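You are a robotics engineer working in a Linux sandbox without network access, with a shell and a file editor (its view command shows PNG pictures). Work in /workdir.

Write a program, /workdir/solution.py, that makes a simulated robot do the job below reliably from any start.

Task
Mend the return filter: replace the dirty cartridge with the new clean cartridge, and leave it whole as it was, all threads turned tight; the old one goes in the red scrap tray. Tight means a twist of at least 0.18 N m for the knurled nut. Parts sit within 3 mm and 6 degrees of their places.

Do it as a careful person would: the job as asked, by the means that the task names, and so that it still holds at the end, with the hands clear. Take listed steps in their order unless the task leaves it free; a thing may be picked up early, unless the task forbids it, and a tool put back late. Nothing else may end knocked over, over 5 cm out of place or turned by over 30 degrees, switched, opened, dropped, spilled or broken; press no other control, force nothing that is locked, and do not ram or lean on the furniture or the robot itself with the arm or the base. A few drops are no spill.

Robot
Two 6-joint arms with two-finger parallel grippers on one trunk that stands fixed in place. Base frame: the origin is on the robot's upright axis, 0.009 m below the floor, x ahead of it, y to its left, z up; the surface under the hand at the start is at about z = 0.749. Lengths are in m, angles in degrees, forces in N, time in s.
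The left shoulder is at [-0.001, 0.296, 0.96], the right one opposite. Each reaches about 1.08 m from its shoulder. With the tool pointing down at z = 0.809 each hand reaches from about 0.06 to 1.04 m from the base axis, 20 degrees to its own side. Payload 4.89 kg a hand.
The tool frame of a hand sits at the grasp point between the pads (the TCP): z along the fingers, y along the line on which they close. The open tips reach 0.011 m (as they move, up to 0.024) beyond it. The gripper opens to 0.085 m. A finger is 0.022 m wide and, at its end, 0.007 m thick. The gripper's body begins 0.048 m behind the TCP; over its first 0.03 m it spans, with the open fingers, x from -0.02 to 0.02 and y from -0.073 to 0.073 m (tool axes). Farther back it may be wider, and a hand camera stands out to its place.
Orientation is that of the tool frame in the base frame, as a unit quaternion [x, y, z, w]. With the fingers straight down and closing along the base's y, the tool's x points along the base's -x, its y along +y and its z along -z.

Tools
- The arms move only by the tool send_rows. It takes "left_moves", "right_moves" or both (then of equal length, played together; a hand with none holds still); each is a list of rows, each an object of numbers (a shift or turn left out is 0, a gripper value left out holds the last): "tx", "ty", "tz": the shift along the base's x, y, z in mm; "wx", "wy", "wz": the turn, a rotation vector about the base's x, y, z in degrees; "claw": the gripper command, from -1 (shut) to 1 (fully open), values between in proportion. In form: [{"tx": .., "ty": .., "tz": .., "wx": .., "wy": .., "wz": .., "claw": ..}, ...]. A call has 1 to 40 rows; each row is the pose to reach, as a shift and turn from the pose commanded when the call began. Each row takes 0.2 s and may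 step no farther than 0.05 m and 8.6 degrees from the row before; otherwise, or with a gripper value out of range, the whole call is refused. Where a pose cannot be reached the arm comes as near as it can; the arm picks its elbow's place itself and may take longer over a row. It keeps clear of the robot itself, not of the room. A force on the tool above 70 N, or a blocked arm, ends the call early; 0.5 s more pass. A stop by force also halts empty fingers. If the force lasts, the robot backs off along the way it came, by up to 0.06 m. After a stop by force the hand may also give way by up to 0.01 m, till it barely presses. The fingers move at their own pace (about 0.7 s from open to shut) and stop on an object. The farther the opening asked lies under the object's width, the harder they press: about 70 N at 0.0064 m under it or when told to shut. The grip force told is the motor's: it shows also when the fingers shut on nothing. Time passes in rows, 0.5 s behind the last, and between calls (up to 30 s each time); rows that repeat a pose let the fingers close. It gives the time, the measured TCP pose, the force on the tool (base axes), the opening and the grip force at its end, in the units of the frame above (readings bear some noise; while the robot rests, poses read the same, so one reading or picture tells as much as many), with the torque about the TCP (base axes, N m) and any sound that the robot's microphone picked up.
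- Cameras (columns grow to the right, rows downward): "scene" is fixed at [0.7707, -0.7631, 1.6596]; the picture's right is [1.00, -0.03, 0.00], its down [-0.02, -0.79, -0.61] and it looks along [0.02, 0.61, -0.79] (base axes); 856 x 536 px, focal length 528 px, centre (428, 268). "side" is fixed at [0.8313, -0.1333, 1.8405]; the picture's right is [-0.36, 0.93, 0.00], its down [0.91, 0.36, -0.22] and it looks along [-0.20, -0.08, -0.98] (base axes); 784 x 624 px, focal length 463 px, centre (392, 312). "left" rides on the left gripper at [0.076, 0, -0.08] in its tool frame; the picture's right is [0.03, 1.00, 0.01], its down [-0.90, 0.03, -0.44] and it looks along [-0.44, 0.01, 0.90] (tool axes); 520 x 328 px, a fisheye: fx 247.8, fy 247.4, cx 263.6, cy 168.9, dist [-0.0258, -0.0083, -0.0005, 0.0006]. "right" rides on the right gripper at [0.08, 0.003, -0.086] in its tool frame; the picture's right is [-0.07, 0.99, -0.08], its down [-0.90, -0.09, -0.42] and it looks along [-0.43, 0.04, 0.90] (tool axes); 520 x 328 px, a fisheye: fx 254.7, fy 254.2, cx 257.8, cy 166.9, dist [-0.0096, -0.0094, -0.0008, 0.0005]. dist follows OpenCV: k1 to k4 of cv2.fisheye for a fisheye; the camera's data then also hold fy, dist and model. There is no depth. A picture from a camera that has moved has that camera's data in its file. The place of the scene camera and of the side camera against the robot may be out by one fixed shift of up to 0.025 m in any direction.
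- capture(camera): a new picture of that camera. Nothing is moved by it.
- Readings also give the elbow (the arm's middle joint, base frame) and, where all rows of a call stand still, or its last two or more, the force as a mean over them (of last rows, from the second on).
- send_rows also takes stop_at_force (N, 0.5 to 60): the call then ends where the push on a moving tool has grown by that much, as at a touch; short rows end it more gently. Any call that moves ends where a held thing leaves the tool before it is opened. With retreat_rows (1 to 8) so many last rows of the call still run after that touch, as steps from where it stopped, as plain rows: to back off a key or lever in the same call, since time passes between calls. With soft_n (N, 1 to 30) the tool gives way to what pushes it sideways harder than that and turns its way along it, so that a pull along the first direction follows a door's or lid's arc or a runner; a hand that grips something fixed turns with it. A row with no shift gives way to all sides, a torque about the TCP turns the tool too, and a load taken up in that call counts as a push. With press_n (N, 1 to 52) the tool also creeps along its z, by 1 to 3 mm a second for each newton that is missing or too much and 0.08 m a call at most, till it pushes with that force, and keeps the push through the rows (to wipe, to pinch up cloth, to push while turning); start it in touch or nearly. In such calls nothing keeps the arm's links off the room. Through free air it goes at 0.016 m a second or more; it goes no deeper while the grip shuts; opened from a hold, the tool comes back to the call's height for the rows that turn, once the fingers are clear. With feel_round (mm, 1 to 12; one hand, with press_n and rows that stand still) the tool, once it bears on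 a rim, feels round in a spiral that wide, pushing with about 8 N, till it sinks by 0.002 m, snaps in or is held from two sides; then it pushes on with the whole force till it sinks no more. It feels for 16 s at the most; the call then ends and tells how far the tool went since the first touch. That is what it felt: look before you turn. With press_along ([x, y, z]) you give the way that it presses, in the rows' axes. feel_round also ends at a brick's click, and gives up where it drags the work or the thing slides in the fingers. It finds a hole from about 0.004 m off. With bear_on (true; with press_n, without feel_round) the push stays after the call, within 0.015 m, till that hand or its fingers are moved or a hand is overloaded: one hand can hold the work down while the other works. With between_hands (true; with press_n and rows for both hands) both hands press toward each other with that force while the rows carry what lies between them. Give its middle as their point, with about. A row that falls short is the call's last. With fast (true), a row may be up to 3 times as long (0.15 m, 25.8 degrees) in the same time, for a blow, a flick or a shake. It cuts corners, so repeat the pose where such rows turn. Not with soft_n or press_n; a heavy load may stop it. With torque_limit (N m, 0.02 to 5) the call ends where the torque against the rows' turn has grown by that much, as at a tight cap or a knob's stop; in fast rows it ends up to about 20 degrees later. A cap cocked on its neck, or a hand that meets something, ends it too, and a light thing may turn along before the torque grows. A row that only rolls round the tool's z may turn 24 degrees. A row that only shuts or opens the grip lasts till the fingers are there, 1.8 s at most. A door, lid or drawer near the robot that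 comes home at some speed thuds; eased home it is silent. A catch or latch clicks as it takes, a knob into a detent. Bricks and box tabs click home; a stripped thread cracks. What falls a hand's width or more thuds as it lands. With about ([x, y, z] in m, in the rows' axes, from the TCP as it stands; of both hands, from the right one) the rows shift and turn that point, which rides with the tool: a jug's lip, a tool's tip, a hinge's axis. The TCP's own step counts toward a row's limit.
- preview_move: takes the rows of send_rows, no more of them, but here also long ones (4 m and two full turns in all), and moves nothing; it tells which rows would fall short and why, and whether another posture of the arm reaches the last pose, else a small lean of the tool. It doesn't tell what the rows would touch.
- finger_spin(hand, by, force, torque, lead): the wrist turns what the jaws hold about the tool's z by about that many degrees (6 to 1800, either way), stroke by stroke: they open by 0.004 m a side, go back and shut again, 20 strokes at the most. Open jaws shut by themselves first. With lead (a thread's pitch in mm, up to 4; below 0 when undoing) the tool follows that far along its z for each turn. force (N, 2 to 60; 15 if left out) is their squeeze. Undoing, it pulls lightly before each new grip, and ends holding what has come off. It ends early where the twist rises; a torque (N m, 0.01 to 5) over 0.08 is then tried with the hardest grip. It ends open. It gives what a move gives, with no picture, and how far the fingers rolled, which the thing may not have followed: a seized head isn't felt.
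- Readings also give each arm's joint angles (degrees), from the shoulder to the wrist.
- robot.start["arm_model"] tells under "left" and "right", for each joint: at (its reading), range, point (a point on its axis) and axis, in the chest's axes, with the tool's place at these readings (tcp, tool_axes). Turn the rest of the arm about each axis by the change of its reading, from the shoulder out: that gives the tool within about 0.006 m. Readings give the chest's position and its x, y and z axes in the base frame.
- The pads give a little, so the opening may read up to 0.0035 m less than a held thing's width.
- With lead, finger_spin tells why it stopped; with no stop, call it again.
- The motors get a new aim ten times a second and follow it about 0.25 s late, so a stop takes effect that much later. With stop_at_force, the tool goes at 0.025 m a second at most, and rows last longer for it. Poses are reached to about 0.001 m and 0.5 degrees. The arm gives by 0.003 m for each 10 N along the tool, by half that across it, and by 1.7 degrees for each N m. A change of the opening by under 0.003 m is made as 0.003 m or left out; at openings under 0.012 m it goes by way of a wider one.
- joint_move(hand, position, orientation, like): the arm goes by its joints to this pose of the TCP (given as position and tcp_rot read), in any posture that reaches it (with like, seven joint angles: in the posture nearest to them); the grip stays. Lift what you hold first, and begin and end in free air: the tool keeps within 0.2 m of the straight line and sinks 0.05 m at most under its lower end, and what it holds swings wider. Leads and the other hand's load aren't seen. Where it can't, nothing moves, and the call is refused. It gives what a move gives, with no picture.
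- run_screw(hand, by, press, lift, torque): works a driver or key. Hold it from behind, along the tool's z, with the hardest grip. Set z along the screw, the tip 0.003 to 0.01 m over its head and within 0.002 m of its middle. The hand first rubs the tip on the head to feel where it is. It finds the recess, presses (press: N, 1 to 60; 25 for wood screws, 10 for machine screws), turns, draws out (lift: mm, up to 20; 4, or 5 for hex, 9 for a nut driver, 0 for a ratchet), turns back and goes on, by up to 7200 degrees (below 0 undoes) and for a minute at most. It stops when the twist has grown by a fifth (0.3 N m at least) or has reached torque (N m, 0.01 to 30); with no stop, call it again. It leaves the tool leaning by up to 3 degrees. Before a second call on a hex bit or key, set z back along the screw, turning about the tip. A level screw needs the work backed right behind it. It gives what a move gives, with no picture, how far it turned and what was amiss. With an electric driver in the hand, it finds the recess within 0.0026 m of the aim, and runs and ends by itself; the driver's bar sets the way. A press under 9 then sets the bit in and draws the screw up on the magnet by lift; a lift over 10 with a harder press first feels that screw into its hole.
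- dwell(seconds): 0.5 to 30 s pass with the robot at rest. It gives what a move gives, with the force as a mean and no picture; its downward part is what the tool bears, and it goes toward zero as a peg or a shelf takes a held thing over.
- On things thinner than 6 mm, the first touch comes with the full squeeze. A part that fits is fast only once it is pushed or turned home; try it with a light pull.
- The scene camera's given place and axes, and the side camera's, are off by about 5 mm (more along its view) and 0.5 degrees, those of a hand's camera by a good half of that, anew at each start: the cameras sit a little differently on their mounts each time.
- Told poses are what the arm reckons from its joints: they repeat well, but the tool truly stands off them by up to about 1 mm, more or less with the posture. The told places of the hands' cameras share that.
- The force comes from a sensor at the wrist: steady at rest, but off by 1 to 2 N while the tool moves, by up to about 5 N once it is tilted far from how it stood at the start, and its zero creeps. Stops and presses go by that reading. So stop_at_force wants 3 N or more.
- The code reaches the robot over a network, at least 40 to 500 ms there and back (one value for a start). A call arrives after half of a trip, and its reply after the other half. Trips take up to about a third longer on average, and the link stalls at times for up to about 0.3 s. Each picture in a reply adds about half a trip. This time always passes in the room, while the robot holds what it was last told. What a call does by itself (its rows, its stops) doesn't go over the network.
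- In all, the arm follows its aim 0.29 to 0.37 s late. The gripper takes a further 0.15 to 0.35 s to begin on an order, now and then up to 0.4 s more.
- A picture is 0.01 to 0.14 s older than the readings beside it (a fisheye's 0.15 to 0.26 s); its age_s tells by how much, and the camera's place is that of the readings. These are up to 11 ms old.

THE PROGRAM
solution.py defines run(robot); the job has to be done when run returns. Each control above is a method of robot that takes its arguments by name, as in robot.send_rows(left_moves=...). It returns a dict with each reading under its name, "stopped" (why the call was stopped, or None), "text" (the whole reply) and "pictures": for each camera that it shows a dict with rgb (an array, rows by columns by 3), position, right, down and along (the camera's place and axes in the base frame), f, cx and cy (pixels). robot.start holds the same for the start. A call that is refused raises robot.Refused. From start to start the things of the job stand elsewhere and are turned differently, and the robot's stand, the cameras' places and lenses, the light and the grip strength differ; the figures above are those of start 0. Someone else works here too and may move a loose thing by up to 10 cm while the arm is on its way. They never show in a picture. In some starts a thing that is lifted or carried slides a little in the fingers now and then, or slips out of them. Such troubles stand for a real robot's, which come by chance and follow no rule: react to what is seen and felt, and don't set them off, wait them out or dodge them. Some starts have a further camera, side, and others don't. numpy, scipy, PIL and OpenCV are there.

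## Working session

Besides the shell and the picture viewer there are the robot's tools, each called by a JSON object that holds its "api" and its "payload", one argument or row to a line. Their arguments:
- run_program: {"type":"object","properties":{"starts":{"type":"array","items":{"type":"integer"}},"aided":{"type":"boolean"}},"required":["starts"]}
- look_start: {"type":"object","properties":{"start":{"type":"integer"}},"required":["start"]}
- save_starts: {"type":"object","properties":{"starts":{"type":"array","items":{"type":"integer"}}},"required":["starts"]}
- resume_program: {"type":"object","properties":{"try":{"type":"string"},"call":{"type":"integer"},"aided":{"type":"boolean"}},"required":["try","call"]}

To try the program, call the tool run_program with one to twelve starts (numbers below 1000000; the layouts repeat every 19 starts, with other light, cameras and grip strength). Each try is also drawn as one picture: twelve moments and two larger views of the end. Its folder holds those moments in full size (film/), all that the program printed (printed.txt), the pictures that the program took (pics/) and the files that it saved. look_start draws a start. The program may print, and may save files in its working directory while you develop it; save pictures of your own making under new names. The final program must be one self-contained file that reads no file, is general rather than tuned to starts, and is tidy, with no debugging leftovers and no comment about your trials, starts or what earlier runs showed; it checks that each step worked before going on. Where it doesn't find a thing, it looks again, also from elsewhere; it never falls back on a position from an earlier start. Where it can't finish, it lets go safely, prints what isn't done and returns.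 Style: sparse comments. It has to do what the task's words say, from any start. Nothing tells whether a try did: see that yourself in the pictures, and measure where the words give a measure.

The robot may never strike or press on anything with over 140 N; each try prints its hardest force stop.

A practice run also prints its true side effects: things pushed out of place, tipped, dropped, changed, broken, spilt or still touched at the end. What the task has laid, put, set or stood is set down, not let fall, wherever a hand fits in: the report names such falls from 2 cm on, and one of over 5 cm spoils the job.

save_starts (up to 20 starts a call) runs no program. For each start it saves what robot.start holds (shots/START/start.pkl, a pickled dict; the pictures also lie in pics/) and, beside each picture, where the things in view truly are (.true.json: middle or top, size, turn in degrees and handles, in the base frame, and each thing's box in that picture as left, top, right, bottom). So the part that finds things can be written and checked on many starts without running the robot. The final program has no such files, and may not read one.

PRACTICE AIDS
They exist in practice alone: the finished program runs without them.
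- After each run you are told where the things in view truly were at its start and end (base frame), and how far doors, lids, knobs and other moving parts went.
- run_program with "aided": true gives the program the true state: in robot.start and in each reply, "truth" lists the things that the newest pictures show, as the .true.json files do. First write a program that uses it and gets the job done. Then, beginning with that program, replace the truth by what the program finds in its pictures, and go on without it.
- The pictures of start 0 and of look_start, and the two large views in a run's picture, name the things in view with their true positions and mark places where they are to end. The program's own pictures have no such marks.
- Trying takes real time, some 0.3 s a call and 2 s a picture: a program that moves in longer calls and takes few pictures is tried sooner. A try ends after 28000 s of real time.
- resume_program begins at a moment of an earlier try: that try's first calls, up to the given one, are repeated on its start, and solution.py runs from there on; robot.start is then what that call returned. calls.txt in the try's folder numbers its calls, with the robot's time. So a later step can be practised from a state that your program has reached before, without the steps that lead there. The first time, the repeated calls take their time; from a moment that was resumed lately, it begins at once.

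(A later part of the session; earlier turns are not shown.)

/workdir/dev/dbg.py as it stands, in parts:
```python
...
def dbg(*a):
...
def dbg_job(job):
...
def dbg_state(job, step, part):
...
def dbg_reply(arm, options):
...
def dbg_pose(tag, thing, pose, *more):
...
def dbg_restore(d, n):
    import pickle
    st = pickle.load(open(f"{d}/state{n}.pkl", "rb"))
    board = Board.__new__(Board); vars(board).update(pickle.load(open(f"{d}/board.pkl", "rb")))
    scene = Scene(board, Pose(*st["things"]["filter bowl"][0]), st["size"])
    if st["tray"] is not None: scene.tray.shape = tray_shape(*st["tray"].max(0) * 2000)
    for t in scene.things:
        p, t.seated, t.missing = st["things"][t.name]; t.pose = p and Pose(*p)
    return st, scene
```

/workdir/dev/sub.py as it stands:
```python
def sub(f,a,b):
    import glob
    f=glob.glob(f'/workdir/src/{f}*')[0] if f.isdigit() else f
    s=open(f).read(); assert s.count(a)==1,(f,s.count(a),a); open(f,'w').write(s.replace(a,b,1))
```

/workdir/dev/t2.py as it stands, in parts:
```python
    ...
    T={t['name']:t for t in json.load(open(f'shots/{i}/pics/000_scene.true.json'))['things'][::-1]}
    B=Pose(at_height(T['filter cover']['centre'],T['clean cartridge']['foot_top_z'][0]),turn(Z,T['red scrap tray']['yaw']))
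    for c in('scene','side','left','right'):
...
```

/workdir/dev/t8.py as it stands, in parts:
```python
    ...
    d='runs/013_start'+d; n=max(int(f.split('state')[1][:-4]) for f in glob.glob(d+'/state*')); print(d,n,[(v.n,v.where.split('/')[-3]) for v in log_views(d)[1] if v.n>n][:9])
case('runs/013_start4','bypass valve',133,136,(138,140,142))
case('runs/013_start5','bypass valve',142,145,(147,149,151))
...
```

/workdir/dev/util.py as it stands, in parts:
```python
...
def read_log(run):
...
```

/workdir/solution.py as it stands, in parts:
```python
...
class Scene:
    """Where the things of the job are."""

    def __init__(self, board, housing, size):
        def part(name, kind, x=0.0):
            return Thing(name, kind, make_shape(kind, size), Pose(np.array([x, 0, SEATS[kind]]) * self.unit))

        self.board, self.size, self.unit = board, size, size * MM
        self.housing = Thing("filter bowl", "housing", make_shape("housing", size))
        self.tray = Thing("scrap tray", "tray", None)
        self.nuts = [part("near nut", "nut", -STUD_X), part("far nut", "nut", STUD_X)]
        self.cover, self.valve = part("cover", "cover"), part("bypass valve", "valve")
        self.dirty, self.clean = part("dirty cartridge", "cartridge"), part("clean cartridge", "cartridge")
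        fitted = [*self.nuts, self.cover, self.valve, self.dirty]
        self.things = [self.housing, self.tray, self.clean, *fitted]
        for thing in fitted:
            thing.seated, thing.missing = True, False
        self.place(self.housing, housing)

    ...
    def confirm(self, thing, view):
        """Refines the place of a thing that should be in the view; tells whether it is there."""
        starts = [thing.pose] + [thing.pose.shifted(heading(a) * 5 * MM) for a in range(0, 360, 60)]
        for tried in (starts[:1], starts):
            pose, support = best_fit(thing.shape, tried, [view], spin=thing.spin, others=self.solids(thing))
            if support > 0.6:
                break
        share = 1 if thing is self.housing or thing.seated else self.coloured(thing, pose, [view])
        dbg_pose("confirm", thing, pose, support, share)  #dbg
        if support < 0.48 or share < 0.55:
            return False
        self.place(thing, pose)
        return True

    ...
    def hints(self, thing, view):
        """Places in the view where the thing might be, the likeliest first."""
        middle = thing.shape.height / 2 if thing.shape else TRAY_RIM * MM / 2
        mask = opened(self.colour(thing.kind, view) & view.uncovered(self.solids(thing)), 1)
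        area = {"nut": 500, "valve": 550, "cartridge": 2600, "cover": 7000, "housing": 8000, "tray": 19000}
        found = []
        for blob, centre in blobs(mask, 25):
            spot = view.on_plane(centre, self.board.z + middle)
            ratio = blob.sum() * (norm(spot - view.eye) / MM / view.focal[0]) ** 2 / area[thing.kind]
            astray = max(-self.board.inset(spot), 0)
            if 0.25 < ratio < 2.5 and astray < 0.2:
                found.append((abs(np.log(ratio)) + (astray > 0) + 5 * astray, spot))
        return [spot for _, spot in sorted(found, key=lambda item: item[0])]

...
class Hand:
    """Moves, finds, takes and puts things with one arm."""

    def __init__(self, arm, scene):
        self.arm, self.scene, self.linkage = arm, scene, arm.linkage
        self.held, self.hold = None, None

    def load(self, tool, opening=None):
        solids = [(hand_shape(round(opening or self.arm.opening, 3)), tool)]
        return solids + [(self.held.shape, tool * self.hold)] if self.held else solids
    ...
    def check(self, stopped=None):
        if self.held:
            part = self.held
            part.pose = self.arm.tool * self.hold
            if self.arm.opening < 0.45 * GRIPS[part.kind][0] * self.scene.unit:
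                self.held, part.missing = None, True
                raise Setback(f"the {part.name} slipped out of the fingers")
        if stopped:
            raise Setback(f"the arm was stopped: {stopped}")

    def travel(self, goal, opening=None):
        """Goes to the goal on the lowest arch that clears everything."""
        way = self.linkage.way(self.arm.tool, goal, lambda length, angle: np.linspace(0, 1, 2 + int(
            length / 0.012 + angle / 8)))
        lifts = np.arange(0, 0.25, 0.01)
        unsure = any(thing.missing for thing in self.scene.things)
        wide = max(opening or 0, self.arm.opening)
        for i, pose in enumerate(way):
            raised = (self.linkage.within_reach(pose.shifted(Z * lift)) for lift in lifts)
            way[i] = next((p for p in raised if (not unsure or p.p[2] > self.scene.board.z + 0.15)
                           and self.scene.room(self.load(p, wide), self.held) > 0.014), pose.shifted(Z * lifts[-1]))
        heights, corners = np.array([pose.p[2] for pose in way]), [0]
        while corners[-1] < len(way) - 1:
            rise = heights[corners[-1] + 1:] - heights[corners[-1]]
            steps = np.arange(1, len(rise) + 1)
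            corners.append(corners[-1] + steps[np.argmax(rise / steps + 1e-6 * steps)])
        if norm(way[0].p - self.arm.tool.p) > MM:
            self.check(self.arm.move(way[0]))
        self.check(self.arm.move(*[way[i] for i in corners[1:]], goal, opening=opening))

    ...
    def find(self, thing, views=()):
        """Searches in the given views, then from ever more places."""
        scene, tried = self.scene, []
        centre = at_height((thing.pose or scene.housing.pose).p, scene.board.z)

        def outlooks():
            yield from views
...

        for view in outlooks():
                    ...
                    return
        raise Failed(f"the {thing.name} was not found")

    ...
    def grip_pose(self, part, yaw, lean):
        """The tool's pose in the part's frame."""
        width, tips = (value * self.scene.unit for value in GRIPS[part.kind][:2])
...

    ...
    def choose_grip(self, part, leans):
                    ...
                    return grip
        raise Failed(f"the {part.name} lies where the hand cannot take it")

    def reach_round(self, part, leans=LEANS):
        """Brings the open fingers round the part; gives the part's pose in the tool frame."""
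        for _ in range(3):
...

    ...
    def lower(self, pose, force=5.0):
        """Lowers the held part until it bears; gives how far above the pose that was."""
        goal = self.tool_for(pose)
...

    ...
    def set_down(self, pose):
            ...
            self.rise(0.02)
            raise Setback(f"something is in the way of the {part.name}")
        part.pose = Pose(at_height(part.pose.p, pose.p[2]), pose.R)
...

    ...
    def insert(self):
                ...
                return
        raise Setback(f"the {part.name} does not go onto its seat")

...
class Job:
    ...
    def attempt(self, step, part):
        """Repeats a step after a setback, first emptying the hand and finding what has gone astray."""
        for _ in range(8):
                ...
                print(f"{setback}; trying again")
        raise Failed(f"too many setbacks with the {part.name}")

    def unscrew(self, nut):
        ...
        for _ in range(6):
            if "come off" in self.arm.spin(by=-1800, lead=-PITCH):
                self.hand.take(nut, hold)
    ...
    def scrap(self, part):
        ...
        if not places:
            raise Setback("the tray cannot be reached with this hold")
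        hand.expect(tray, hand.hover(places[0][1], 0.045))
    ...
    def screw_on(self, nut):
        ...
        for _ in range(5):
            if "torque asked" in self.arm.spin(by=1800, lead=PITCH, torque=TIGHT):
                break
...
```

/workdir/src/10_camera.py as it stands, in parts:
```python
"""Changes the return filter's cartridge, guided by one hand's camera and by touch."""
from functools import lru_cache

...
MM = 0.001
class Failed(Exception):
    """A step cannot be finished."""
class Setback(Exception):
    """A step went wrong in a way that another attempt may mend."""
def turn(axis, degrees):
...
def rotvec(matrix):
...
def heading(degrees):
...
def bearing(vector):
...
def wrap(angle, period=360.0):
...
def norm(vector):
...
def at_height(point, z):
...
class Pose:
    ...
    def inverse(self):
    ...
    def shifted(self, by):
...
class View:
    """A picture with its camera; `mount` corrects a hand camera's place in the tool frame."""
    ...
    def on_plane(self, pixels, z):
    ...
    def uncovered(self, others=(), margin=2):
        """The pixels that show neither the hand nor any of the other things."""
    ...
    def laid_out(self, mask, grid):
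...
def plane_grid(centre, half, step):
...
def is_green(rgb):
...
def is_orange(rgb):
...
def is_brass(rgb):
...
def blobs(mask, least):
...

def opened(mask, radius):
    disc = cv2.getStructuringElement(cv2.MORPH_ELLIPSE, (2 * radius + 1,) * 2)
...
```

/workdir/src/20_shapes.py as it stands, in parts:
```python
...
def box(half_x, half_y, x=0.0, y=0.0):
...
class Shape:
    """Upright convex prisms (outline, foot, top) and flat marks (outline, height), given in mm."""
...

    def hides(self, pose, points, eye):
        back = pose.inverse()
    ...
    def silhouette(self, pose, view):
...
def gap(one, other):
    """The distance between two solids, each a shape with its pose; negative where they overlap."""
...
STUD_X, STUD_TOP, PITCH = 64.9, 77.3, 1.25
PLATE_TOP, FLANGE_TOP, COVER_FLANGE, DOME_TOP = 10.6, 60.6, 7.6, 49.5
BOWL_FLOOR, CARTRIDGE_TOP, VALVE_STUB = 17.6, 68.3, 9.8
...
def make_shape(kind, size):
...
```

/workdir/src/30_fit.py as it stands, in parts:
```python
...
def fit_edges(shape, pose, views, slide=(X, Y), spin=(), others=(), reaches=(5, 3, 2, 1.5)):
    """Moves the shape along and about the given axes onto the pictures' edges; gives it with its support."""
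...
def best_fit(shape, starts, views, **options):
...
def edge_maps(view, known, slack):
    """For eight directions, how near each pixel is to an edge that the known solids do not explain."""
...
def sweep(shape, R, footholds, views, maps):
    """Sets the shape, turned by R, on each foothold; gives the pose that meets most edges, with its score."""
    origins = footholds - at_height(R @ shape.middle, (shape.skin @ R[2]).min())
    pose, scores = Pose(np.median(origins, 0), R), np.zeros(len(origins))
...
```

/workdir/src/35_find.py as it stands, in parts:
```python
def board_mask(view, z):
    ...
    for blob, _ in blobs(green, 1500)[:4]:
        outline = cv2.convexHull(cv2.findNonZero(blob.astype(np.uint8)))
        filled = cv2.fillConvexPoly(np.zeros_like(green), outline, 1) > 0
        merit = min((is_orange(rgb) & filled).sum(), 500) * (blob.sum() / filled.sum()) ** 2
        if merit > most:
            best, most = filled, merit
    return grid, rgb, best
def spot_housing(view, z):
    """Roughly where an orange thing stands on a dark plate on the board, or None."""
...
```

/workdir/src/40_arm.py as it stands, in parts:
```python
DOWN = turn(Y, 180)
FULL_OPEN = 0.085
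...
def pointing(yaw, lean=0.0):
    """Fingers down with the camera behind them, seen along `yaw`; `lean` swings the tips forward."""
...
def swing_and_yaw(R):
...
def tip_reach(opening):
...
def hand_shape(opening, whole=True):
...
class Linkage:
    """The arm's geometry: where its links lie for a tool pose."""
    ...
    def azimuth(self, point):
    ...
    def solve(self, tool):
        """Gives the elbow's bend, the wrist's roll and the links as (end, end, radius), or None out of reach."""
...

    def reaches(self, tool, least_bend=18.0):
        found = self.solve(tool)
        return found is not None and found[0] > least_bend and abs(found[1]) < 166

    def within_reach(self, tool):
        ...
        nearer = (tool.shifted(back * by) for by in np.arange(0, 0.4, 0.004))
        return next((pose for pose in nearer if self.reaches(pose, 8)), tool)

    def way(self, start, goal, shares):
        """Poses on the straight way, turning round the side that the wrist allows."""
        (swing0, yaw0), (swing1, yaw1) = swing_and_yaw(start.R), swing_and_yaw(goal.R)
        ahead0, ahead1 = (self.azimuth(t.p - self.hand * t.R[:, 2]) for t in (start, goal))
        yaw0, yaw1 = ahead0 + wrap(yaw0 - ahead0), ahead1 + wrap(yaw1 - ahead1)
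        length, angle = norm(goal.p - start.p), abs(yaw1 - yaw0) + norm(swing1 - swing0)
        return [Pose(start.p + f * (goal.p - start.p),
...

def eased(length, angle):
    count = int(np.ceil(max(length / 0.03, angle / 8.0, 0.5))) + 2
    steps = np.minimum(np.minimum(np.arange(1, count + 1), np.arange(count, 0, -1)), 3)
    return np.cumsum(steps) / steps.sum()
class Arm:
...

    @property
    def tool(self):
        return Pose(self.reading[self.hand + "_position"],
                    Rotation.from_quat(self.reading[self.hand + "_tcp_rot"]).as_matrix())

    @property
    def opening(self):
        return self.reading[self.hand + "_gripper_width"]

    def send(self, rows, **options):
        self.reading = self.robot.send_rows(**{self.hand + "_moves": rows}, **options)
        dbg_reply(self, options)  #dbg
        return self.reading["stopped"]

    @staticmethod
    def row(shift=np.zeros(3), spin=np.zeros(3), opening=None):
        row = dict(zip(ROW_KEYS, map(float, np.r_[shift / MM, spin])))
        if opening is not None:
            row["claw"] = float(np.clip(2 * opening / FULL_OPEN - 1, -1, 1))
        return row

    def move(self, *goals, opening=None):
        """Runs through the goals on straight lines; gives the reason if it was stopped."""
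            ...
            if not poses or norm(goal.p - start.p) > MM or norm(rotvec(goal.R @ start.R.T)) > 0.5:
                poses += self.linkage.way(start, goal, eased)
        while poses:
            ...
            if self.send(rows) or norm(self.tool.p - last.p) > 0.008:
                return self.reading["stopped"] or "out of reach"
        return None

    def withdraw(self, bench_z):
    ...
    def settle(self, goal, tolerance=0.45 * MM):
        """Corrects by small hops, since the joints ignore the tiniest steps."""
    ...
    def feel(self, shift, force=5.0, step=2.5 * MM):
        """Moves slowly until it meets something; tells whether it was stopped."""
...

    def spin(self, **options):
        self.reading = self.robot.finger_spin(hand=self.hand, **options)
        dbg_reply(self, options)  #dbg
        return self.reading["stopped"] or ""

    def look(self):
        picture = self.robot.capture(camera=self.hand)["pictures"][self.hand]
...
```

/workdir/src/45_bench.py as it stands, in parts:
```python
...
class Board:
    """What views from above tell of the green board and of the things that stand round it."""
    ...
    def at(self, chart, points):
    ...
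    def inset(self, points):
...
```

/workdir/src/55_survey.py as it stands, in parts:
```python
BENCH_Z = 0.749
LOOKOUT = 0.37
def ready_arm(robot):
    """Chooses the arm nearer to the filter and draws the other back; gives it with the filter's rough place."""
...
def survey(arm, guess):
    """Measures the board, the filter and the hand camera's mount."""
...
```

```bash
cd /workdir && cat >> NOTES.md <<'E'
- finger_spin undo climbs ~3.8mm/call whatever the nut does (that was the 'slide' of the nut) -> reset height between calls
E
cd dev && python3 - <<'E'
from sub import sub
sub('10','''    @property
    def yaw(self):''','''    def backed(self, by):
        return self.shifted(-by * self.R[:, 2])

    def turned(self, degrees):
        return Pose(self.p, self.R @ turn(Z, degrees))

    @property
    def yaw(self):''')
sub('20','''    def hides(self''','''    def rested(self, R, spots):
        """Where the origin lies when the shape, turned by R, rests with its middle over the spots."""
        return spots - at_height(R @ self.middle, (np.concatenate(self.corners) @ R[2]).min())

    def hides(self''')
sub('30','footholds - at_height(R @ shape.middle, (shape.skin @ R[2]).min())','shape.rested(R, footholds)')
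sub('40','''    def reaches(self, tool, least_bend=18.0):
        found = self.solve(tool)
        return found is not None and found[0] > least_bend and abs(found[1]) < 166
''','''    def reaches(self, tool, least_bend=18.0, most_roll=164.0):
        found = self.solve(tool)
        return found is not None and found[0] > least_bend and abs(found[1]) <= most_roll
''')
sub('40','self.reaches(pose, 8))','self.reaches(pose, 8, 180))')
sub('40','''    def way(self, start, goal, shares):
        """Poses on the straight way, turning round the side that the wrist allows."""
        (swing0, yaw0), (swing1, yaw1) = swing_and_yaw(start.R), swing_and_yaw(goal.R)
        ahead0, ahead1 = (self.azimuth(t.p - self.hand * t.R[:, 2]) for t in (start, goal))
        yaw0, yaw1 = ahead0 + wrap(yaw0 - ahead0), ahead1 + wrap(yaw1 - ahead1)
''','''    def unwound(self, tool):
        """The tool's swing and yaw, the yaw counted within the wrist's range."""
        swing, yaw = swing_and_yaw(tool.R)
        across = heading(self.azimuth(tool.backed(self.hand).p) + 90)
        middle = bearing(turn(swing, -1.0) @ np.cross(tool.R[:, 2], across))
        return swing, middle + wrap(yaw - middle)

    def way(self, start, goal, shares):
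        (swing0, yaw0), (swing1, yaw1) = self.unwound(start), self.unwound(goal)
''')
sub('40','''def eased(length, angle):
    count = int(np.ceil(max(length / 0.03, angle / 8.0, 0.5))) + 2
''','''def even(length, angle):
    return np.linspace(0, 1, 2 + int(length / 0.012 + angle / 8))


def eased(length, angle, stride):
    count = int(np.ceil(max(length / stride, angle / 8.0, 0.5))) + 2
''')
sub('40','''    def send(self, rows, **options):
        self.reading = self.robot.send_rows(**{self.hand + "_moves": rows}, **options)
        dbg_reply(self, options)  #dbg
        return self.reading["stopped"]
''','''    @property
    def force(self):
        return np.array(self.reading[self.hand + "_ft_force"])

    def order(self, control, **options):
        """Calls a control that moves the arm; gives the reason if it stopped early."""
        try:
            self.reading = control(**options)
        except self.robot.Refused as why:
            raise Setback(f"a move was refused: {why}") from why
        dbg_reply(self, {k: v for k, v in options.items() if "moves" not in k and k != "hand"})  #dbg
        return self.reading["stopped"] or ""

    def send(self, rows, **options):
        return self.order(self.robot.send_rows, **{self.hand + "_moves": rows}, **options)

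    def spin(self, **options):
        return self.order(self.robot.finger_spin, hand=self.hand, **options)
''')
sub('40','''    def spin(self, **options):
        self.reading = self.robot.finger_spin(hand=self.hand, **options)
        dbg_reply(self, options)  #dbg
        return self.reading["stopped"] or ""

''','')
sub('40','def move(self, *goals, opening=None):','def move(self, *goals, opening=None, stride=0.03):')
sub('40','self.linkage.way(start, goal, eased)','self.linkage.way(start, goal, partial(eased, stride=stride))')
sub('40','''"out of reach"
        return None''','''"out of reach"
        return ""''')
sub('10','from functools import lru_cache','from functools import lru_cache, partial\nfrom itertools import product')
E
cd /workdir && cat > src/50_scene.py <<'E'


TRAY_RIM, TRAY_FLOOR, BOARD_THICKNESS = 30, 4, 8
SEATS = {"cartridge": BOWL_FLOOR, "valve": BOWL_FLOOR + CARTRIDGE_TOP - VALVE_STUB, "cover": FLANGE_TOP,
         "nut": FLANGE_TOP + COVER_FLANGE}
# The least turn about its axis after which a thing is the same again; round things have none.
SYMMETRY = {"housing": 180, "tray": 180, "cover": 180, "valve": 60}
# The tilts, about its own x, at which a thing can rest.
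RESTS = {"nut": (0, 45, 90, 180), "valve": (0, 54, 101, 180), "cartridge": (0, 90), "cover": (0, 95), "housing": (0,)}
# Roughly how many square mm a thing covers.
AREAS = {"nut": 500, "valve": 650, "cartridge": 2600, "cover": 7000, "housing": 18000, "tray": 19000}
FAIR_FIT, GOOD_FIT = 0.48, 0.6


class Thing:
    def __init__(self, name, kind, shape, seat=None):
        self.name, self.kind, self.shape, self.seat = name, kind, shape, seat
        self.pose, self.rise = None, 0.0
        self.seated, self.missing, self.certain = False, True, False

    @property
    def solid(self):
        return self.shape, self.pose

    @property
    def middle(self):
        return self.pose(self.shape.middle)

    @property
    def small(self):
        return self.kind in ("nut", "valve")

    def spin(self, pose):
        return (Z,) if self.kind in SYMMETRY or 20 < pose.tilt < 160 else ()

    def orientations(self, tilt):
        yaws = range(0, 360 if tilt % 180 else SYMMETRY.get(self.kind, 1), 15 if self.small else 10)
        rolls = (0, 30) if (self.kind, tilt) == ("valve", 54) else (0,)
        return [turn(Z, yaw) @ turn(X, tilt) @ turn(Z, roll) for yaw in yaws for roll in rolls]

    def lost(self, how):
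        """Marks the thing as to be looked for; gives the setback to raise."""
        self.seated, self.missing = False, True
        return Setback(f"the {self.name} {how}")


def tray_shape(length, width):
    x, y = length / 2, width / 2
    walls = [box(1.5, y, side * (x - 1.5)) for side in (-1, 1)] + [box(x, 1.5, 0, side * (y - 1.5)) for side in (-1, 1)]
    return Shape([(box(x, y), 0, TRAY_FLOOR)] + [(wall, 0, TRAY_RIM) for wall in walls], spacing=5)


def colour_of(kind, view):
    """The pixels that have the colour by which such a thing is told from others."""
    rgb = view.smooth
    if kind in SYMMETRY:
        return is_brass(rgb) if kind == "valve" else is_orange(rgb)
    green = is_green(rgb)
    return (rgb.max(2) < 0.9 * np.median(rgb[green][:, 1] if green.sum() > 500 else rgb)) & ~green & ~is_orange(rgb)


class Scene:
    """Where the things of the job are."""

    def __init__(self, board, housing, size):
        def part(name, kind, x=0.0):
            return Thing(name, kind, make_shape(kind, size), Pose(np.array([x, 0, SEATS[kind]]) * self.unit))

        self.board, self.size, self.unit = board, size, size * MM
        self.housing = Thing("filter bowl", "housing", make_shape("housing", size))
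        self.tray = Thing("scrap tray", "tray", None)
        fitted = [part("near nut", "nut", -STUD_X), part("far nut", "nut", STUD_X), part("cover", "cover"),
                  part("bypass valve", "valve"), part("dirty cartridge", "cartridge")]
        self.things = [self.housing, self.tray, part("clean cartridge", "cartridge"), *fitted]
        for thing in fitted:
            thing.seated, thing.missing, thing.certain = True, False, True
        self.place(self.housing, housing)

    def __getitem__(self, name):
        return next(thing for thing in self.things if thing.name == name)

    def place(self, thing, pose):
        thing.pose, thing.missing = pose, False
        for part in self.things:
            if thing is self.housing and part.seated:
                part.pose = pose * part.seat

    def solids(self, *but):
        return [thing.solid for thing in self.things
                if not (thing in but or thing.missing or thing.seated and self.housing.missing)]

    def ground(self, points):
        return self.board.z - BOARD_THICKNESS * MM * (self.board.inset(points) < -3 * MM)

    def in_tray(self, thing):
        inside = self.tray.pose.inverse()(thing.pose(thing.shape.skin))
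        return bool((np.abs(inside[:, :2]) < self.tray.shape.prisms[0][0].max(0)).all())

    def room(self, solids, *but):
        """How far the solids stay from the bench and from the things on it."""
        skin = np.concatenate([pose(shape.skin) for shape, pose in solids])
        low, high = skin.min(0) - 0.05, skin.max(0) + 0.05
        near = [(shape, pose) for shape, pose in self.solids(*but)
                if ((pose(shape.skin) > low) & (pose(shape.skin) < high)).all(1).any()]
        return min([(skin[:, 2] - self.ground(skin)).min()] + [gap(one, other) for one in solids for other in near])

    def link_room(self, links):
        points = np.concatenate([np.linspace(a, b, 3 + int(norm(b - a) / 0.03)) for a, b, _ in links[2:]])
        low = points[points[:, 2] < self.board.z + 0.22]
        if not len(low):
            return 1.0
        apart = [low[:, 2] - self.board.z] + [shape.distance(pose, low) for shape, pose in self.solids()]
        return np.min(apart) - links[-1][2]

    def plausible(self, thing, pose, support, views):
        """Whether a fit has enough edges for it, and the thing's colour rather than the board's within them."""
        counts = np.array([0, 0, 1])
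        for view in views:
            inner = thing.shape.silhouette(pose, view) & view.uncovered()
            counts += [colour_of(thing.kind, view)[inner].sum(), is_green(view.smooth)[inner].sum(), inner.sum()]
        dbg_pose(f"plausible{len(views)}", thing, pose, support, counts[:2] / counts[2])  #dbg
        return support > FAIR_FIT and (thing is self.housing or counts[0] / 0.15 > counts[2] > counts[1] / 0.35)

    def confirm(self, thing, view):
        """Refines the place of a thing that should be in the view; tells whether it is there."""
        if thing.seated:
            return self.confirm_seated(thing, [view])
        starts = [thing.pose] + [thing.pose.shifted(heading(a) * 5 * MM) for a in range(0, 360, 60)]
        for tried in (starts[:1], starts):
            pose, support = best_fit(thing.shape, tried, [view], spin=thing.spin(thing.pose), others=self.solids(thing))
            if support > 0.65:
                break
        if not self.plausible(thing, pose, support, [view]):
            return False
        self.place(thing, pose)
        return True

    def confirm_seated(self, part, views):
        seat, others = self.housing.pose * part.seat, self.solids(part)
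        rises = np.array([0, 4, 8] if part.kind == "nut" else [0]) * MM
        starts = [seat.turned(yaw).shifted(Z * rise) for rise in rises
                  for yaw in ((0, 20, -20) if part.kind == "valve" else (0,))]
        pose, _ = best_fit(part.shape, starts, views, slide=(Z,), spin=part.spin(seat), others=others)
        closest = fit_edges(part.shape, pose, views, others=others, reaches=(2, 1.5))
        part.rise = pose.p[2] - seat.p[2]
        dbg("rise", part.rise / MM)  #dbg
        if not self.plausible(part, *closest, views) or np.abs(part.rise - rises).min() > 3.5 * MM:
            return False
        part.seated = True
        self.place(part, Pose(seat.p, pose.R))
        return True

    def hints(self, thing, view):
        """Places in the view where the thing might be, the likeliest first."""
        colour = colour_of(thing.kind, view)
        on_board = self.board.inset(view.on_plane(np.indices(colour.shape[::-1]).T, self.board.z)) > 6 * MM
        unknown = view.uncovered(self.solids(thing))
        masks = [colour & (view.uncovered() if thing.kind == "valve" else unknown),
                 unknown & (colour | on_board & ~is_green(view.smooth))]
        found = []
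        for blob, centre in (item for mask in masks for item in blobs(opened(mask, 1), 25)):
            spot = view.on_plane(centre, self.board.z + (thing.shape.height if thing.shape else TRAY_RIM * MM) / 2)
            ratio = blob.sum() * (norm(spot - view.eye) / MM / view.focal[0]) ** 2 / AREAS[thing.kind]
            astray = max(-self.board.inset(spot), 0)
            cluttered = astray > 0.01 and self.board.at(self.board.to_clutter, spot) == 0
            if 0.2 < ratio < 2.5 and astray < 0.3 and colour[blob].mean() > 0.15 and not cluttered:
                found.append((abs(np.log(ratio)) + (astray > 0) + 5 * astray, spot))
        return [spot for _, spot in sorted(found, key=lambda item: item[0])]

    def footholds(self, thing, spot):
        """Points on the free level surfaces round the spot."""
        flat = plane_grid(at_height(spot, 0), 0.025 + thing.shape.radius / 3, 1.5 * MM).reshape(-1, 3)
        points, solids = [flat + Z * self.ground(flat)[:, None]], self.solids(thing)
        for shape, pose in solids:
            for top in {top for _, _, top in shape.prisms if shape.radius > 0.018 and pose.tilt < 5}:
                level = flat + Z * (pose.p[2] + top)
                points.append(level[shape.distance(pose, level - Z * MM) < -0.5 * MM])
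        points = np.concatenate(points)
        for shape, pose in solids:
            points = points[shape.distance(pose, points + Z * 3 * MM) > 0]
        return points

    def recognise(self, thing, spots, views):
        """Tries to make the thing out near the spots, however it may lie; gives its pose and their support."""
        if thing is self.tray:
            return self.measure_tray(spots[0], views)
        shape, others = thing.shape, self.solids(thing)
        maps = [edge_maps(view, others, 3 if thing.small else 5) for view in views]
        grounds = [points for points in (self.footholds(thing, spot) for spot in spots) if len(points)]
        fits = []
        for tilt in RESTS[thing.kind]:
            swept = [sweep(shape, R, points, views, maps) for R in thing.orientations(tilt) for points in grounds]
            for start, _ in sorted(swept, key=lambda fit: -fit[1])[:3]:
                fits.append(fit_edges(shape, start, views, spin=thing.spin(start), others=others))
        fits.sort(key=lambda fit: -fit[1])
        dbg("fits", *[f"{p.tilt:.0f}:{s:.2f}" for p, s in fits])  #dbg
        if fits and thing.seat:
            pose, support = best_fit(shape, [start for start, _ in fits[:4]], views, slide=(X, Y, Z), spin=(X, Y, Z),
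                                     others=others, reaches=(6, 5, 4, 3, 3, 2, 2, 1.5))
            dbg_pose("free", thing, pose, support)  #dbg
            if support > fits[0][1] + 0.08:
                fits = [(pose, support)]
        return fits[0] if fits and self.plausible(thing, *fits[0], views) else (None, 0.0)

    def measure_tray(self, spot, views):
        grid = plane_grid(at_height(spot, self.board.z), 0.13, MM)
        votes = np.zeros(grid.shape[:2])
        for view in views:
            near = norm(view.on_plane(np.indices(view.rgb.shape[1::-1]).T, spot[2]) - spot) < 0.13
            for blob, _ in blobs(is_orange(view.smooth) & near & view.uncovered(self.solids()), 500)[:1]:
                votes += np.all([view.laid_out(filled(blob), grid + Z * z * MM) for z in (TRAY_FLOOR, TRAY_RIM)], 0)
        cells = np.float32(grid[votes >= 2][:, :2] / MM)
        if len(cells) < 0.5 * AREAS["tray"]:
            return None, 0.0
        (x, y), (length, width), yaw = cv2.minAreaRect(cells)
        dbg("tray", x, y, length, width, yaw, len(cells) / length / width)  #dbg
        if len(cells) < 0.85 * length * width:
            return None, 0.0
        self.tray.shape = tray_shape(length, width)
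        return Pose([x * MM, y * MM, self.board.z], turn(Z, yaw)), 1.0
E
cd dev && python3 - <<'E'
from sub import sub
sub('10','''def opened(mask''','''def filled(blob):
    outline = cv2.convexHull(cv2.findNonZero(blob.astype(np.uint8)))
    return cv2.fillConvexPoly(np.zeros(blob.shape, np.uint8), outline, 1) > 0


def opened(mask''')
sub('35','''        outline = cv2.convexHull(cv2.findNonZero(blob.astype(np.uint8)))
        filled = cv2.fillConvexPoly(np.zeros_like(green), outline, 1) > 0
        merit = min((is_orange(rgb) & filled).sum(), 500) * (blob.sum() / filled.sum()) ** 2
        if merit > most:
            best, most = filled, merit''','''        whole = filled(blob)
        merit = min((is_orange(rgb) & whole).sum(), 500) * (blob.sum() / whole.sum()) ** 2
        if merit > most:
            best, most = whole, merit''')
E
cd /workdir && cat > src/60_hand.py <<'E'


# For each part in mm: its width in the fingers, the tips' height over its foot, the play before they shut,
# and how far it slides along its seat.
GRIPS = {"nut": (25.3, 9.5, 14, 7.6), "cover": (23.6, 52.5, 18, 41), "valve": (23.6, 14.5, 18, VALVE_STUB),
         "cartridge": (42.8, 49, 20, FLANGE_TOP - BOWL_FLOOR)}
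# The round band by which a fallen part is taken: its width, foot and top in mm.
BANDS = {"nut": (25.3, 5.4, 16.7), "cover": (55.4, 25, 45), "valve": (29.4, 9.8, 12.5), "cartridge": (42.8, 25, 60)}
LEANS = (0, 10, -10, 20, -20)
# Beyond these leans the wrist or the camera would meet the board.
LEAST_LEAN, MOST_LEAN = -65, 38
PAD = 11 * MM


def cheapest_first(options):
    return [option[1:] for option in sorted(options, key=lambda option: option[0])]


class Hand:
    """Moves, finds, takes and puts things with one arm."""

    def __init__(self, arm, scene):
        self.arm, self.scene, self.linkage = arm, scene, arm.linkage
        self.held, self.hold, self.rest = None, None, None

    def measures(self, part, table=GRIPS):
        return np.array(table[part.kind]) * self.scene.unit

    def risk(self, tool):
        """The danger from things beside the board; infinite where the arm cannot work."""
        if not (self.linkage.reaches(tool) and self.linkage.reaches(tool.backed(0.06), 10, 170)):
            return np.inf
        return self.scene.board.risk(self.linkage.solve(tool)[2])

    def room(self, tool, opening, *but):
        solids, posture = [(hand_shape(round(opening, 3)), tool)], self.linkage.solve(tool)
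        if self.held and self.held not in but:
            solids.append((self.held.shape, tool * self.hold))
        return min(self.scene.room(solids, self.held, *but), self.scene.link_room(posture[2]) if posture else 0.0)

    def check(self, stopped=""):
        part = self.held
        if part:
            part.pose = self.arm.tool * self.hold
            if self.arm.opening < 0.45 * self.measures(part)[0]:
                self.held = None
                raise part.lost("slipped out of the fingers")
        if stopped:
            raise Setback(f"the arm was stopped: {stopped}")

    def move(self, *goals, opening=None):
        self.check(self.arm.move(*goals, opening=opening, stride=0.015 if self.held else 0.03))

    def travel(self, goal, opening=None):
        """Goes to the goal on the lowest arch that clears everything."""
        way = self.linkage.way(self.arm.tool, goal, even)
        floor = self.scene.board.z + 0.12 * any(thing.missing for thing in self.scene.things)
        floor += 0.05 * self.scene.housing.missing
        wide = max(opening or 0, self.arm.opening)
        for i, pose in enumerate(way):
            for lift in np.arange(0, 0.25, 0.01):
                way[i] = self.linkage.within_reach(pose.shifted(Z * lift))
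                if way[i].p[2] > floor and self.room(way[i], wide) > 0.014:
                    break
        heights, corners = np.array([pose.p[2] for pose in way]), [0]
        while corners[-1] < len(way) - 1:
            rise = heights[corners[-1] + 1:] - heights[corners[-1]]
            steps = np.arange(1, len(rise) + 1)
            corners.append(corners[-1] + steps[np.argmax(rise / steps + 1e-6 * steps)])
        if norm(way[0].p - self.arm.tool.p) > MM:
            self.move(way[0])
        self.move(*[way[i] for i in corners[1:]], goal, opening=opening)

    def look_at(self, spot, distance, side=0.0):
        ahead = self.linkage.azimuth(spot)
        aims = [turn(heading(ahead - 90), lean) @ pointing(ahead + side) for lean in range(0, 60, 10)]
        poses = [Pose(spot, R).backed(distance) for R in aims]
        goal = next((pose for pose in poses if self.linkage.reaches(pose)), self.linkage.within_reach(poses[3]))
        while 0.04 < self.risk(goal) < np.inf and goal.p[2] < self.scene.board.z + LOOKOUT:
            goal = goal.shifted(Z * 0.02)
        self.travel(goal, FULL_OPEN)
        return self.arm.look()

    def leads(self, thing, views):
        """Groups of spots worth a close look, from the given views and then from ever more places."""
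        housing = self.scene.housing.pose
        last = at_height(thing.middle if thing.pose else housing.p, self.scene.board.z)
        for view in views:
            yield self.scene.hints(thing, view)[:1]
        yield self.scene.hints(thing, self.look_at(last, 0.3))[:1]
        if thing.pose:
            yield [last]
        if thing.pose and thing.seat and norm(last - housing.p) < 0.25:
            for side in (1, -1):
                yield [housing([u, side * v, 0]) for u in (-0.08, -0.027, 0.027, 0.08) for v in (0.02, 0.07)]
        for u, v, side in ((0.1, 0.08, 60), (-0.12, 0.05, -60), (0.3, 0, 0), (0, -0.15, 120), (0, 0.15, -120)):
            view = self.look_at(last + housing.R @ [u, v, 0], 0.34, side)
            yield from ([spot] for spot in self.scene.hints(thing, view)[:3])

    def find(self, thing, views=()):
        scene, tried, before = self.scene, [], thing.pose
        best, most = None, 0.0

        def close_views(spot, distance):
            return [self.look_at(spot, distance, side) for side in (-110, 110, 0)]

        seat = before and thing.seat and scene.housing.pose * thing.seat
        if seat and norm((before.p - seat.p)[:2]) < 0.03 and scene.confirm_seated(thing, close_views(seat.p, 0.11)):
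            thing.certain = True
            return
        for spots in filter(len, self.leads(thing, views)):
            centre = at_height(np.mean(spots, 0), scene.board.z)
            if len(spots) == 1 and any(norm(centre - old) < 0.015 for old in tried):
                continue
            tried.append(centre)
            distance = 0.25 if not thing.seat or scene.board.inset(centre) < -0.05 else 0.125 if thing.small else 0.16
            pose, support = scene.recognise(thing, spots, close_views(centre, distance))
            if support > most:
                best, most = pose, support
            if most > GOOD_FIT:
                break
        if best is None:
            raise Failed(f"the {thing.name} was not found")
        if before and best.tilt < 20:
            change = best.yaw - before.yaw
            best = best.turned(wrap(change, SYMMETRY.get(thing.kind, 1)) - change)
        thing.certain = bool(before) and norm(best.p - before.p) < 3 * MM
        scene.place(thing, best)

    def expect(self, thing, view):
        certain, thing.certain = thing.certain, False
        if not self.scene.confirm(thing, view) and not certain:
            raise thing.lost("is not where it should be")

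    def regard(self, part):
        view = self.arm.look()
        if part.seated:
            self.expect(self.scene.housing, view)
        self.expect(part, view)

    def top_grip(self, part, yaw, lean):
        """The tool's pose in the part's frame."""
        width, tips, _, _ = self.measures(part)
        bite, R = (part.shape.height - tips) / 2, pointing(yaw, lean)
        pinch = Z * (tips + bite + 4 * MM * abs(np.sin(np.radians(lean))))
        return Pose(pinch, R).backed(tip_reach(width) - bite)

    def choose_grip(self, part, leans):
        """The best grip from above at the first lean that allows one, or None."""
        scene, options = self.scene, []
        width, _, play, _ = self.measures(part)
        for (rank, lean), yaw in product(enumerate(leans), range(0, 360, 60 if part.kind in SYMMETRY else 15)):
            grip = self.top_grip(part, yaw, lean)
            veer = abs(wrap(part.pose.yaw + yaw - scene.housing.pose.yaw))
            options.append((rank + veer / 100 + 20 * self.risk(part.pose * grip), grip))
        beside = [thing for thing in scene.things if part.seated and (thing.seated or thing is scene.housing)]
        for least in (5 * MM, 2 * MM, 0):
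            for grip, in cheapest_first(option for option in options if option[0] < np.inf):
                tool = part.pose * grip
                if self.room(tool, width + play, part) > 0 and self.room(tool, width + play, part, *beside) > least:
                    return grip
        return None

    def band_grip(self, part, pose, R, change):
        """The tool pose that covers most of the band while the tips clear the ground, before and after the change."""
        width, foot, top = self.measures(part, BANDS)
        band, corners = pose(np.linspace(Z * foot, Z * top, 9)), pose(np.concatenate(part.shape.corners))
        tips = band[4] + plane_grid(np.zeros(3), 0.012, MM)[..., [0, 2, 1]].reshape(-1, 3) @ R.T
        inside = (band - tips[:, None]) @ R
        merit = np.minimum(PAD - np.abs(inside[..., 0]), -inside[..., 2]).clip(0, 7 * MM).mean(1)
        for up in (Z, change[2]):
            clear = tips @ up - PAD * abs(R[:, 0] @ up) - (corners @ up).min()
            merit += 20 * np.minimum(clear, 1.2 * MM) + 0.2 * np.minimum(clear, 4 * MM)
        return Pose(tips[merit.argmax()], R).backed(tip_reach(width))

    def regrasps(self, part, pose):
        """Grips on a part that lies badly, each with the turn in which to put it down again, the best first."""
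        tilt, options = pose.tilt * (pose.tilt > 20), []
        opening = self.measures(part, BANDS)[0] + self.measures(part)[2]
        yaws = [bearing(pose.R[:, 2])] if 0 < tilt < 170 else range(0, 360, 15)
        for yaw, rest, side, share in product(yaws, RESTS[part.kind], (0, 180), np.linspace(0, 1, 7)):
            spare = MOST_LEAN - LEAST_LEAN - abs(tilt - rest)
            if rest < tilt + 20 and spare > -3:
                lean = (-MOST_LEAN if side else LEAST_LEAN) + max(rest - tilt, 0) + share * spare
                change = turn(heading(yaw - 90), tilt - rest)
                tool = self.band_grip(part, pose, pointing(yaw, lean) @ turn(Z, side), change)
                cost = rest / 30 + side / 300 + abs(share - 0.5) + 40 * self.risk(tool)
                options.append((cost, tool, Pose(pose.p, change @ pose.R if tilt else turn(Z, pose.yaw))))
        for tool, rest in cheapest_first(option for option in options if option[0] < np.inf):
            way = [tool, tool.backed(0.02)] + [tool.backed(0.05).shifted(Z * lift) for lift in (0, 0.03, 0.06)]
            if (all(self.room(step, opening, part) > 0 for step in way)
                    and gap((hand_shape(opening), tool), (part.shape, pose)) > 0):
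                yield pose.inverse() * tool, rest

    def reach_round(self, part, grip, width):
        """Brings the open fingers round the part; gives the part's pose in the tool frame."""
        self.travel((part.pose * grip).backed(0.05), width + self.measures(part)[2])
        self.regard(part)
        goal = part.pose * grip
        self.arm.settle(goal.backed(0.029 - grip.inverse()(part.shape.skin)[:, 2].min()))
        along = goal.R[:, 2]
        self.arm.feel(along * ((goal.p - self.arm.tool.p) @ along))
        short = (goal.p - self.arm.tool.p) @ goal.R
        dbg("round", part.name, short / MM, swing_and_yaw(goal.R))  #dbg
        if norm(short) > 3.5 * MM:
            self.move(self.arm.tool.backed(0.05))
            raise part.lost("could not be reached round")
        return grip.inverse().shifted(short * [1, 0, 1])

    def take(self, part, hold, least, most):
        """Checks that the shut fingers have the part, and draws it clear."""
        dbg("take", part.name, self.arm.opening, least, most, hold.p)  #dbg
        if not least < self.arm.opening < most:
            self.let_go(part)
            raise part.lost("did not come between the fingers")
        way = Z * (self.measures(part)[3] + 6 * MM) if part.seated else -0.035 * self.arm.tool.R[:, 2]
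        self.held, self.hold, self.rest = part, hold, turn(Z, (self.arm.tool * hold).yaw)
        part.seated = False
        self.check("the part sticks" if self.arm.feel(way, 55, 5 * MM) else "")

    def pick(self, part, leans=LEANS):
        """Takes a part from above, first standing it up or moving it into the open if need be."""
        for _ in range(6):
            grip = self.choose_grip(part, leans) if part.pose.tilt < 20 else None
            if grip:
                width = self.measures(part)[0]
                hold = self.reach_round(part, grip, width)
                self.arm.grip(0)
                return self.take(part, hold, width - 2.5 * MM, width + 2.5 * MM)
            grip, rest = (None, None) if part.seated else next(self.regrasps(part, part.pose), (None, None))
            if grip is None:
                raise Failed(f"the {part.name} lies where the hand cannot take it")
            dbg("regrasp", part.pose.tilt, rest.tilt)  #dbg
            width = self.measures(part, BANDS)[0]
            hold = self.reach_round(part, grip, width)
            self.arm.grip(0)
            self.take(part, hold, 0.7 * width, width + 8 * MM)
            self.rest = rest.R
            self.park()
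            part.missing = True
            self.find(part)
        raise Failed(f"the {part.name} could not be stood up")

    def regard_held(self, view):
        """Measures whether the part has slid in the fingers; of a small one only its sinking shows."""
        part, tool = self.held, self.arm.tool
        across, hinge, along = tool.R.T
        freedom = ((Z,), ()) if part.small else ((across, along), (hinge,))
        pose, support = best_fit(part.shape, [part.pose, part.pose.shifted(-Z * 4 * MM)], [view],
                                 slide=freedom[0], spin=freedom[1])
        slid, tipped = pose(part.shape.middle) - part.middle, rotvec(pose.R @ part.pose.R.T)
        dbg_pose("held", part, pose, support, slid @ tool.R / MM, tipped @ hinge)  #dbg
        if support > 0.4 and (norm(slid) > 2 * MM or norm(tipped) > 3.5):
            self.hold = tool.inverse() * pose

    def tool_for(self, pose):
        return pose * self.hold.inverse()

    def hover(self, pose, height):
        self.travel(self.tool_for(pose).shifted(Z * height))
        view = self.arm.look()
        self.regard_held(view)
        return view

    def lower(self, pose, force=5.0):
        """Lowers the held part until it bears; gives how far above the pose that was."""
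        goal = self.tool_for(pose)
        self.arm.feel(Z * (goal.p[2] - self.arm.tool.p[2] - 8 * MM), force)
        self.check()
        dbg("lowered", self.held.name, (self.arm.tool.p - goal.p) / MM, swing_and_yaw(goal.R))  #dbg
        return self.arm.tool.p[2] - goal.p[2]

    def let_go(self, part):
        width, _, play, _ = self.measures(part)
        self.held = None
        self.arm.grip(max(self.arm.opening, width) + play)
        self.move(self.arm.tool.backed(0.05))

    def set_down(self, pose):
        part = self.held
        self.move(self.tool_for(pose).shifted(Z * 0.012))
        if self.lower(pose, 4) > 8 * MM:
            self.move(self.arm.tool.shifted(Z * 0.02))
            raise Setback(f"something is in the way of the {part.name}")
        part.pose = Pose(at_height(part.pose.p, pose.p[2]), pose.R)
        self.let_go(part)

    def parking_places(self):
        """Free poses on the board from which the held part can be taken again, the nearest first."""
        part, scene, options = self.held, self.scene, []
        spots = scene.board.spots(part.middle)
        apart = np.min([shape.distance(pose, spots + Z * 5 * MM) for shape, pose in scene.solids(part)], 0)
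        for spot, yaw in product(spots[apart > 0.04], range(-150, 181, 30)):
            R = turn(Z, yaw) @ self.rest
            pose = Pose(part.shape.rested(R, spot), R)
            cost = norm((spot - part.middle)[:2]) + abs(yaw) / 2000 + 5 * self.risk(self.tool_for(pose))
            options.append((cost, pose))
        for margin in (0.045, 0.02):
            for pose, in cheapest_first(option for option in options if option[0] < np.inf):
                if (all(gap((part.shape, pose), other) > margin for other in scene.solids(part))
                        and self.room(self.tool_for(pose).shifted(Z * 0.016), FULL_OPEN, part) > 0.016):
                    onward = (rest.tilt for _, rest in self.regrasps(part, pose))
                    if pose.tilt < 20 or next(onward, 180) < pose.tilt - 20 or margin < 0.03:
                        yield pose

    def park(self):
        pose = next(self.parking_places(), None)
        if pose is None:
            raise Failed(f"there is no room to put the {self.held.name} down")
        self.hover(pose, 0.02)
        self.set_down(pose)

    def insert(self, yaw=0.0):
        """Lowers the held part, turned by the yaw, onto its seat or its stud, feeling round for the way in."""
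        part, housing = self.held, self.scene.housing
        travel = self.measures(part)[3]
        thread = travel if part.kind == "nut" else 0.0
        self.expect(housing, self.hover((housing.pose * part.seat).turned(yaw), travel + 0.025))
        seat, height = (housing.pose * part.seat).turned(yaw).shifted(Z * thread), travel - thread
        for radius, angle in [(0, 0), (0, 0)] + [(r, a) for r in (1.2, 2.4) for a in range(0, 360, 60)]:
            aim = seat.shifted(heading(seat.yaw + angle) * radius * MM)
            self.arm.settle(self.tool_for(aim).shifted(Z * (height + 5 * MM)))
            height = self.lower(aim)
            if height < 2.5 * MM:
                return
        self.arm.feel(Z * (travel - height + 0.01), 30)
        raise Setback(f"the {part.name} does not go onto its seat")
E
cat > src/70_job.py <<'E'


TIGHT, SQUEEZE = 0.33, 25


class Job:
    def __init__(self, hand):
        self.hand, self.arm, self.scene = hand, hand.arm, hand.scene

    def attempt(self, step, part, views=()):
        """Repeats a step after a setback, first emptying the hand and finding what has gone astray."""
        for _ in range(10):
            dbg_state(self, step, part)  #dbg
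            try:
                if self.hand.held:
                    self.hand.park()
                for thing in self.scene.things:
                    if thing.missing:
                        self.hand.find(thing, views)
                return step(self, part)
            except Setback as setback:
                dbg("SETBACK", setback)  #dbg
                print(f"Trying again: {setback}.")
        raise Failed(f"too many setbacks with the {part.name}")

    def spin_nut(self, nut, heights, **options):
        """Spins a nut until that stops by itself, each round from a set height; gives the reason and the hold."""
        grip, width = self.hand.choose_grip(nut, (0,)), self.hand.measures(nut)[0]
        if grip is None:
            raise Failed(f"the hand cannot get at the {nut.name}")
        hold = self.hand.reach_round(nut, grip, width)
        for height in heights:
            lift = (nut.pose * grip).p[2] + height * MM - self.arm.tool.p[2]
            if abs(lift) > MM:
                self.arm.send([self.arm.row(Z * lift)] * 2)
            why = self.arm.spin(force=SQUEEZE, **options)
            if "come off" in why or "torque asked" in why or self.arm.opening < width / 2:
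                break
        return why, hold

    def unscrew(self, nut):
        if not nut.seated:
            return
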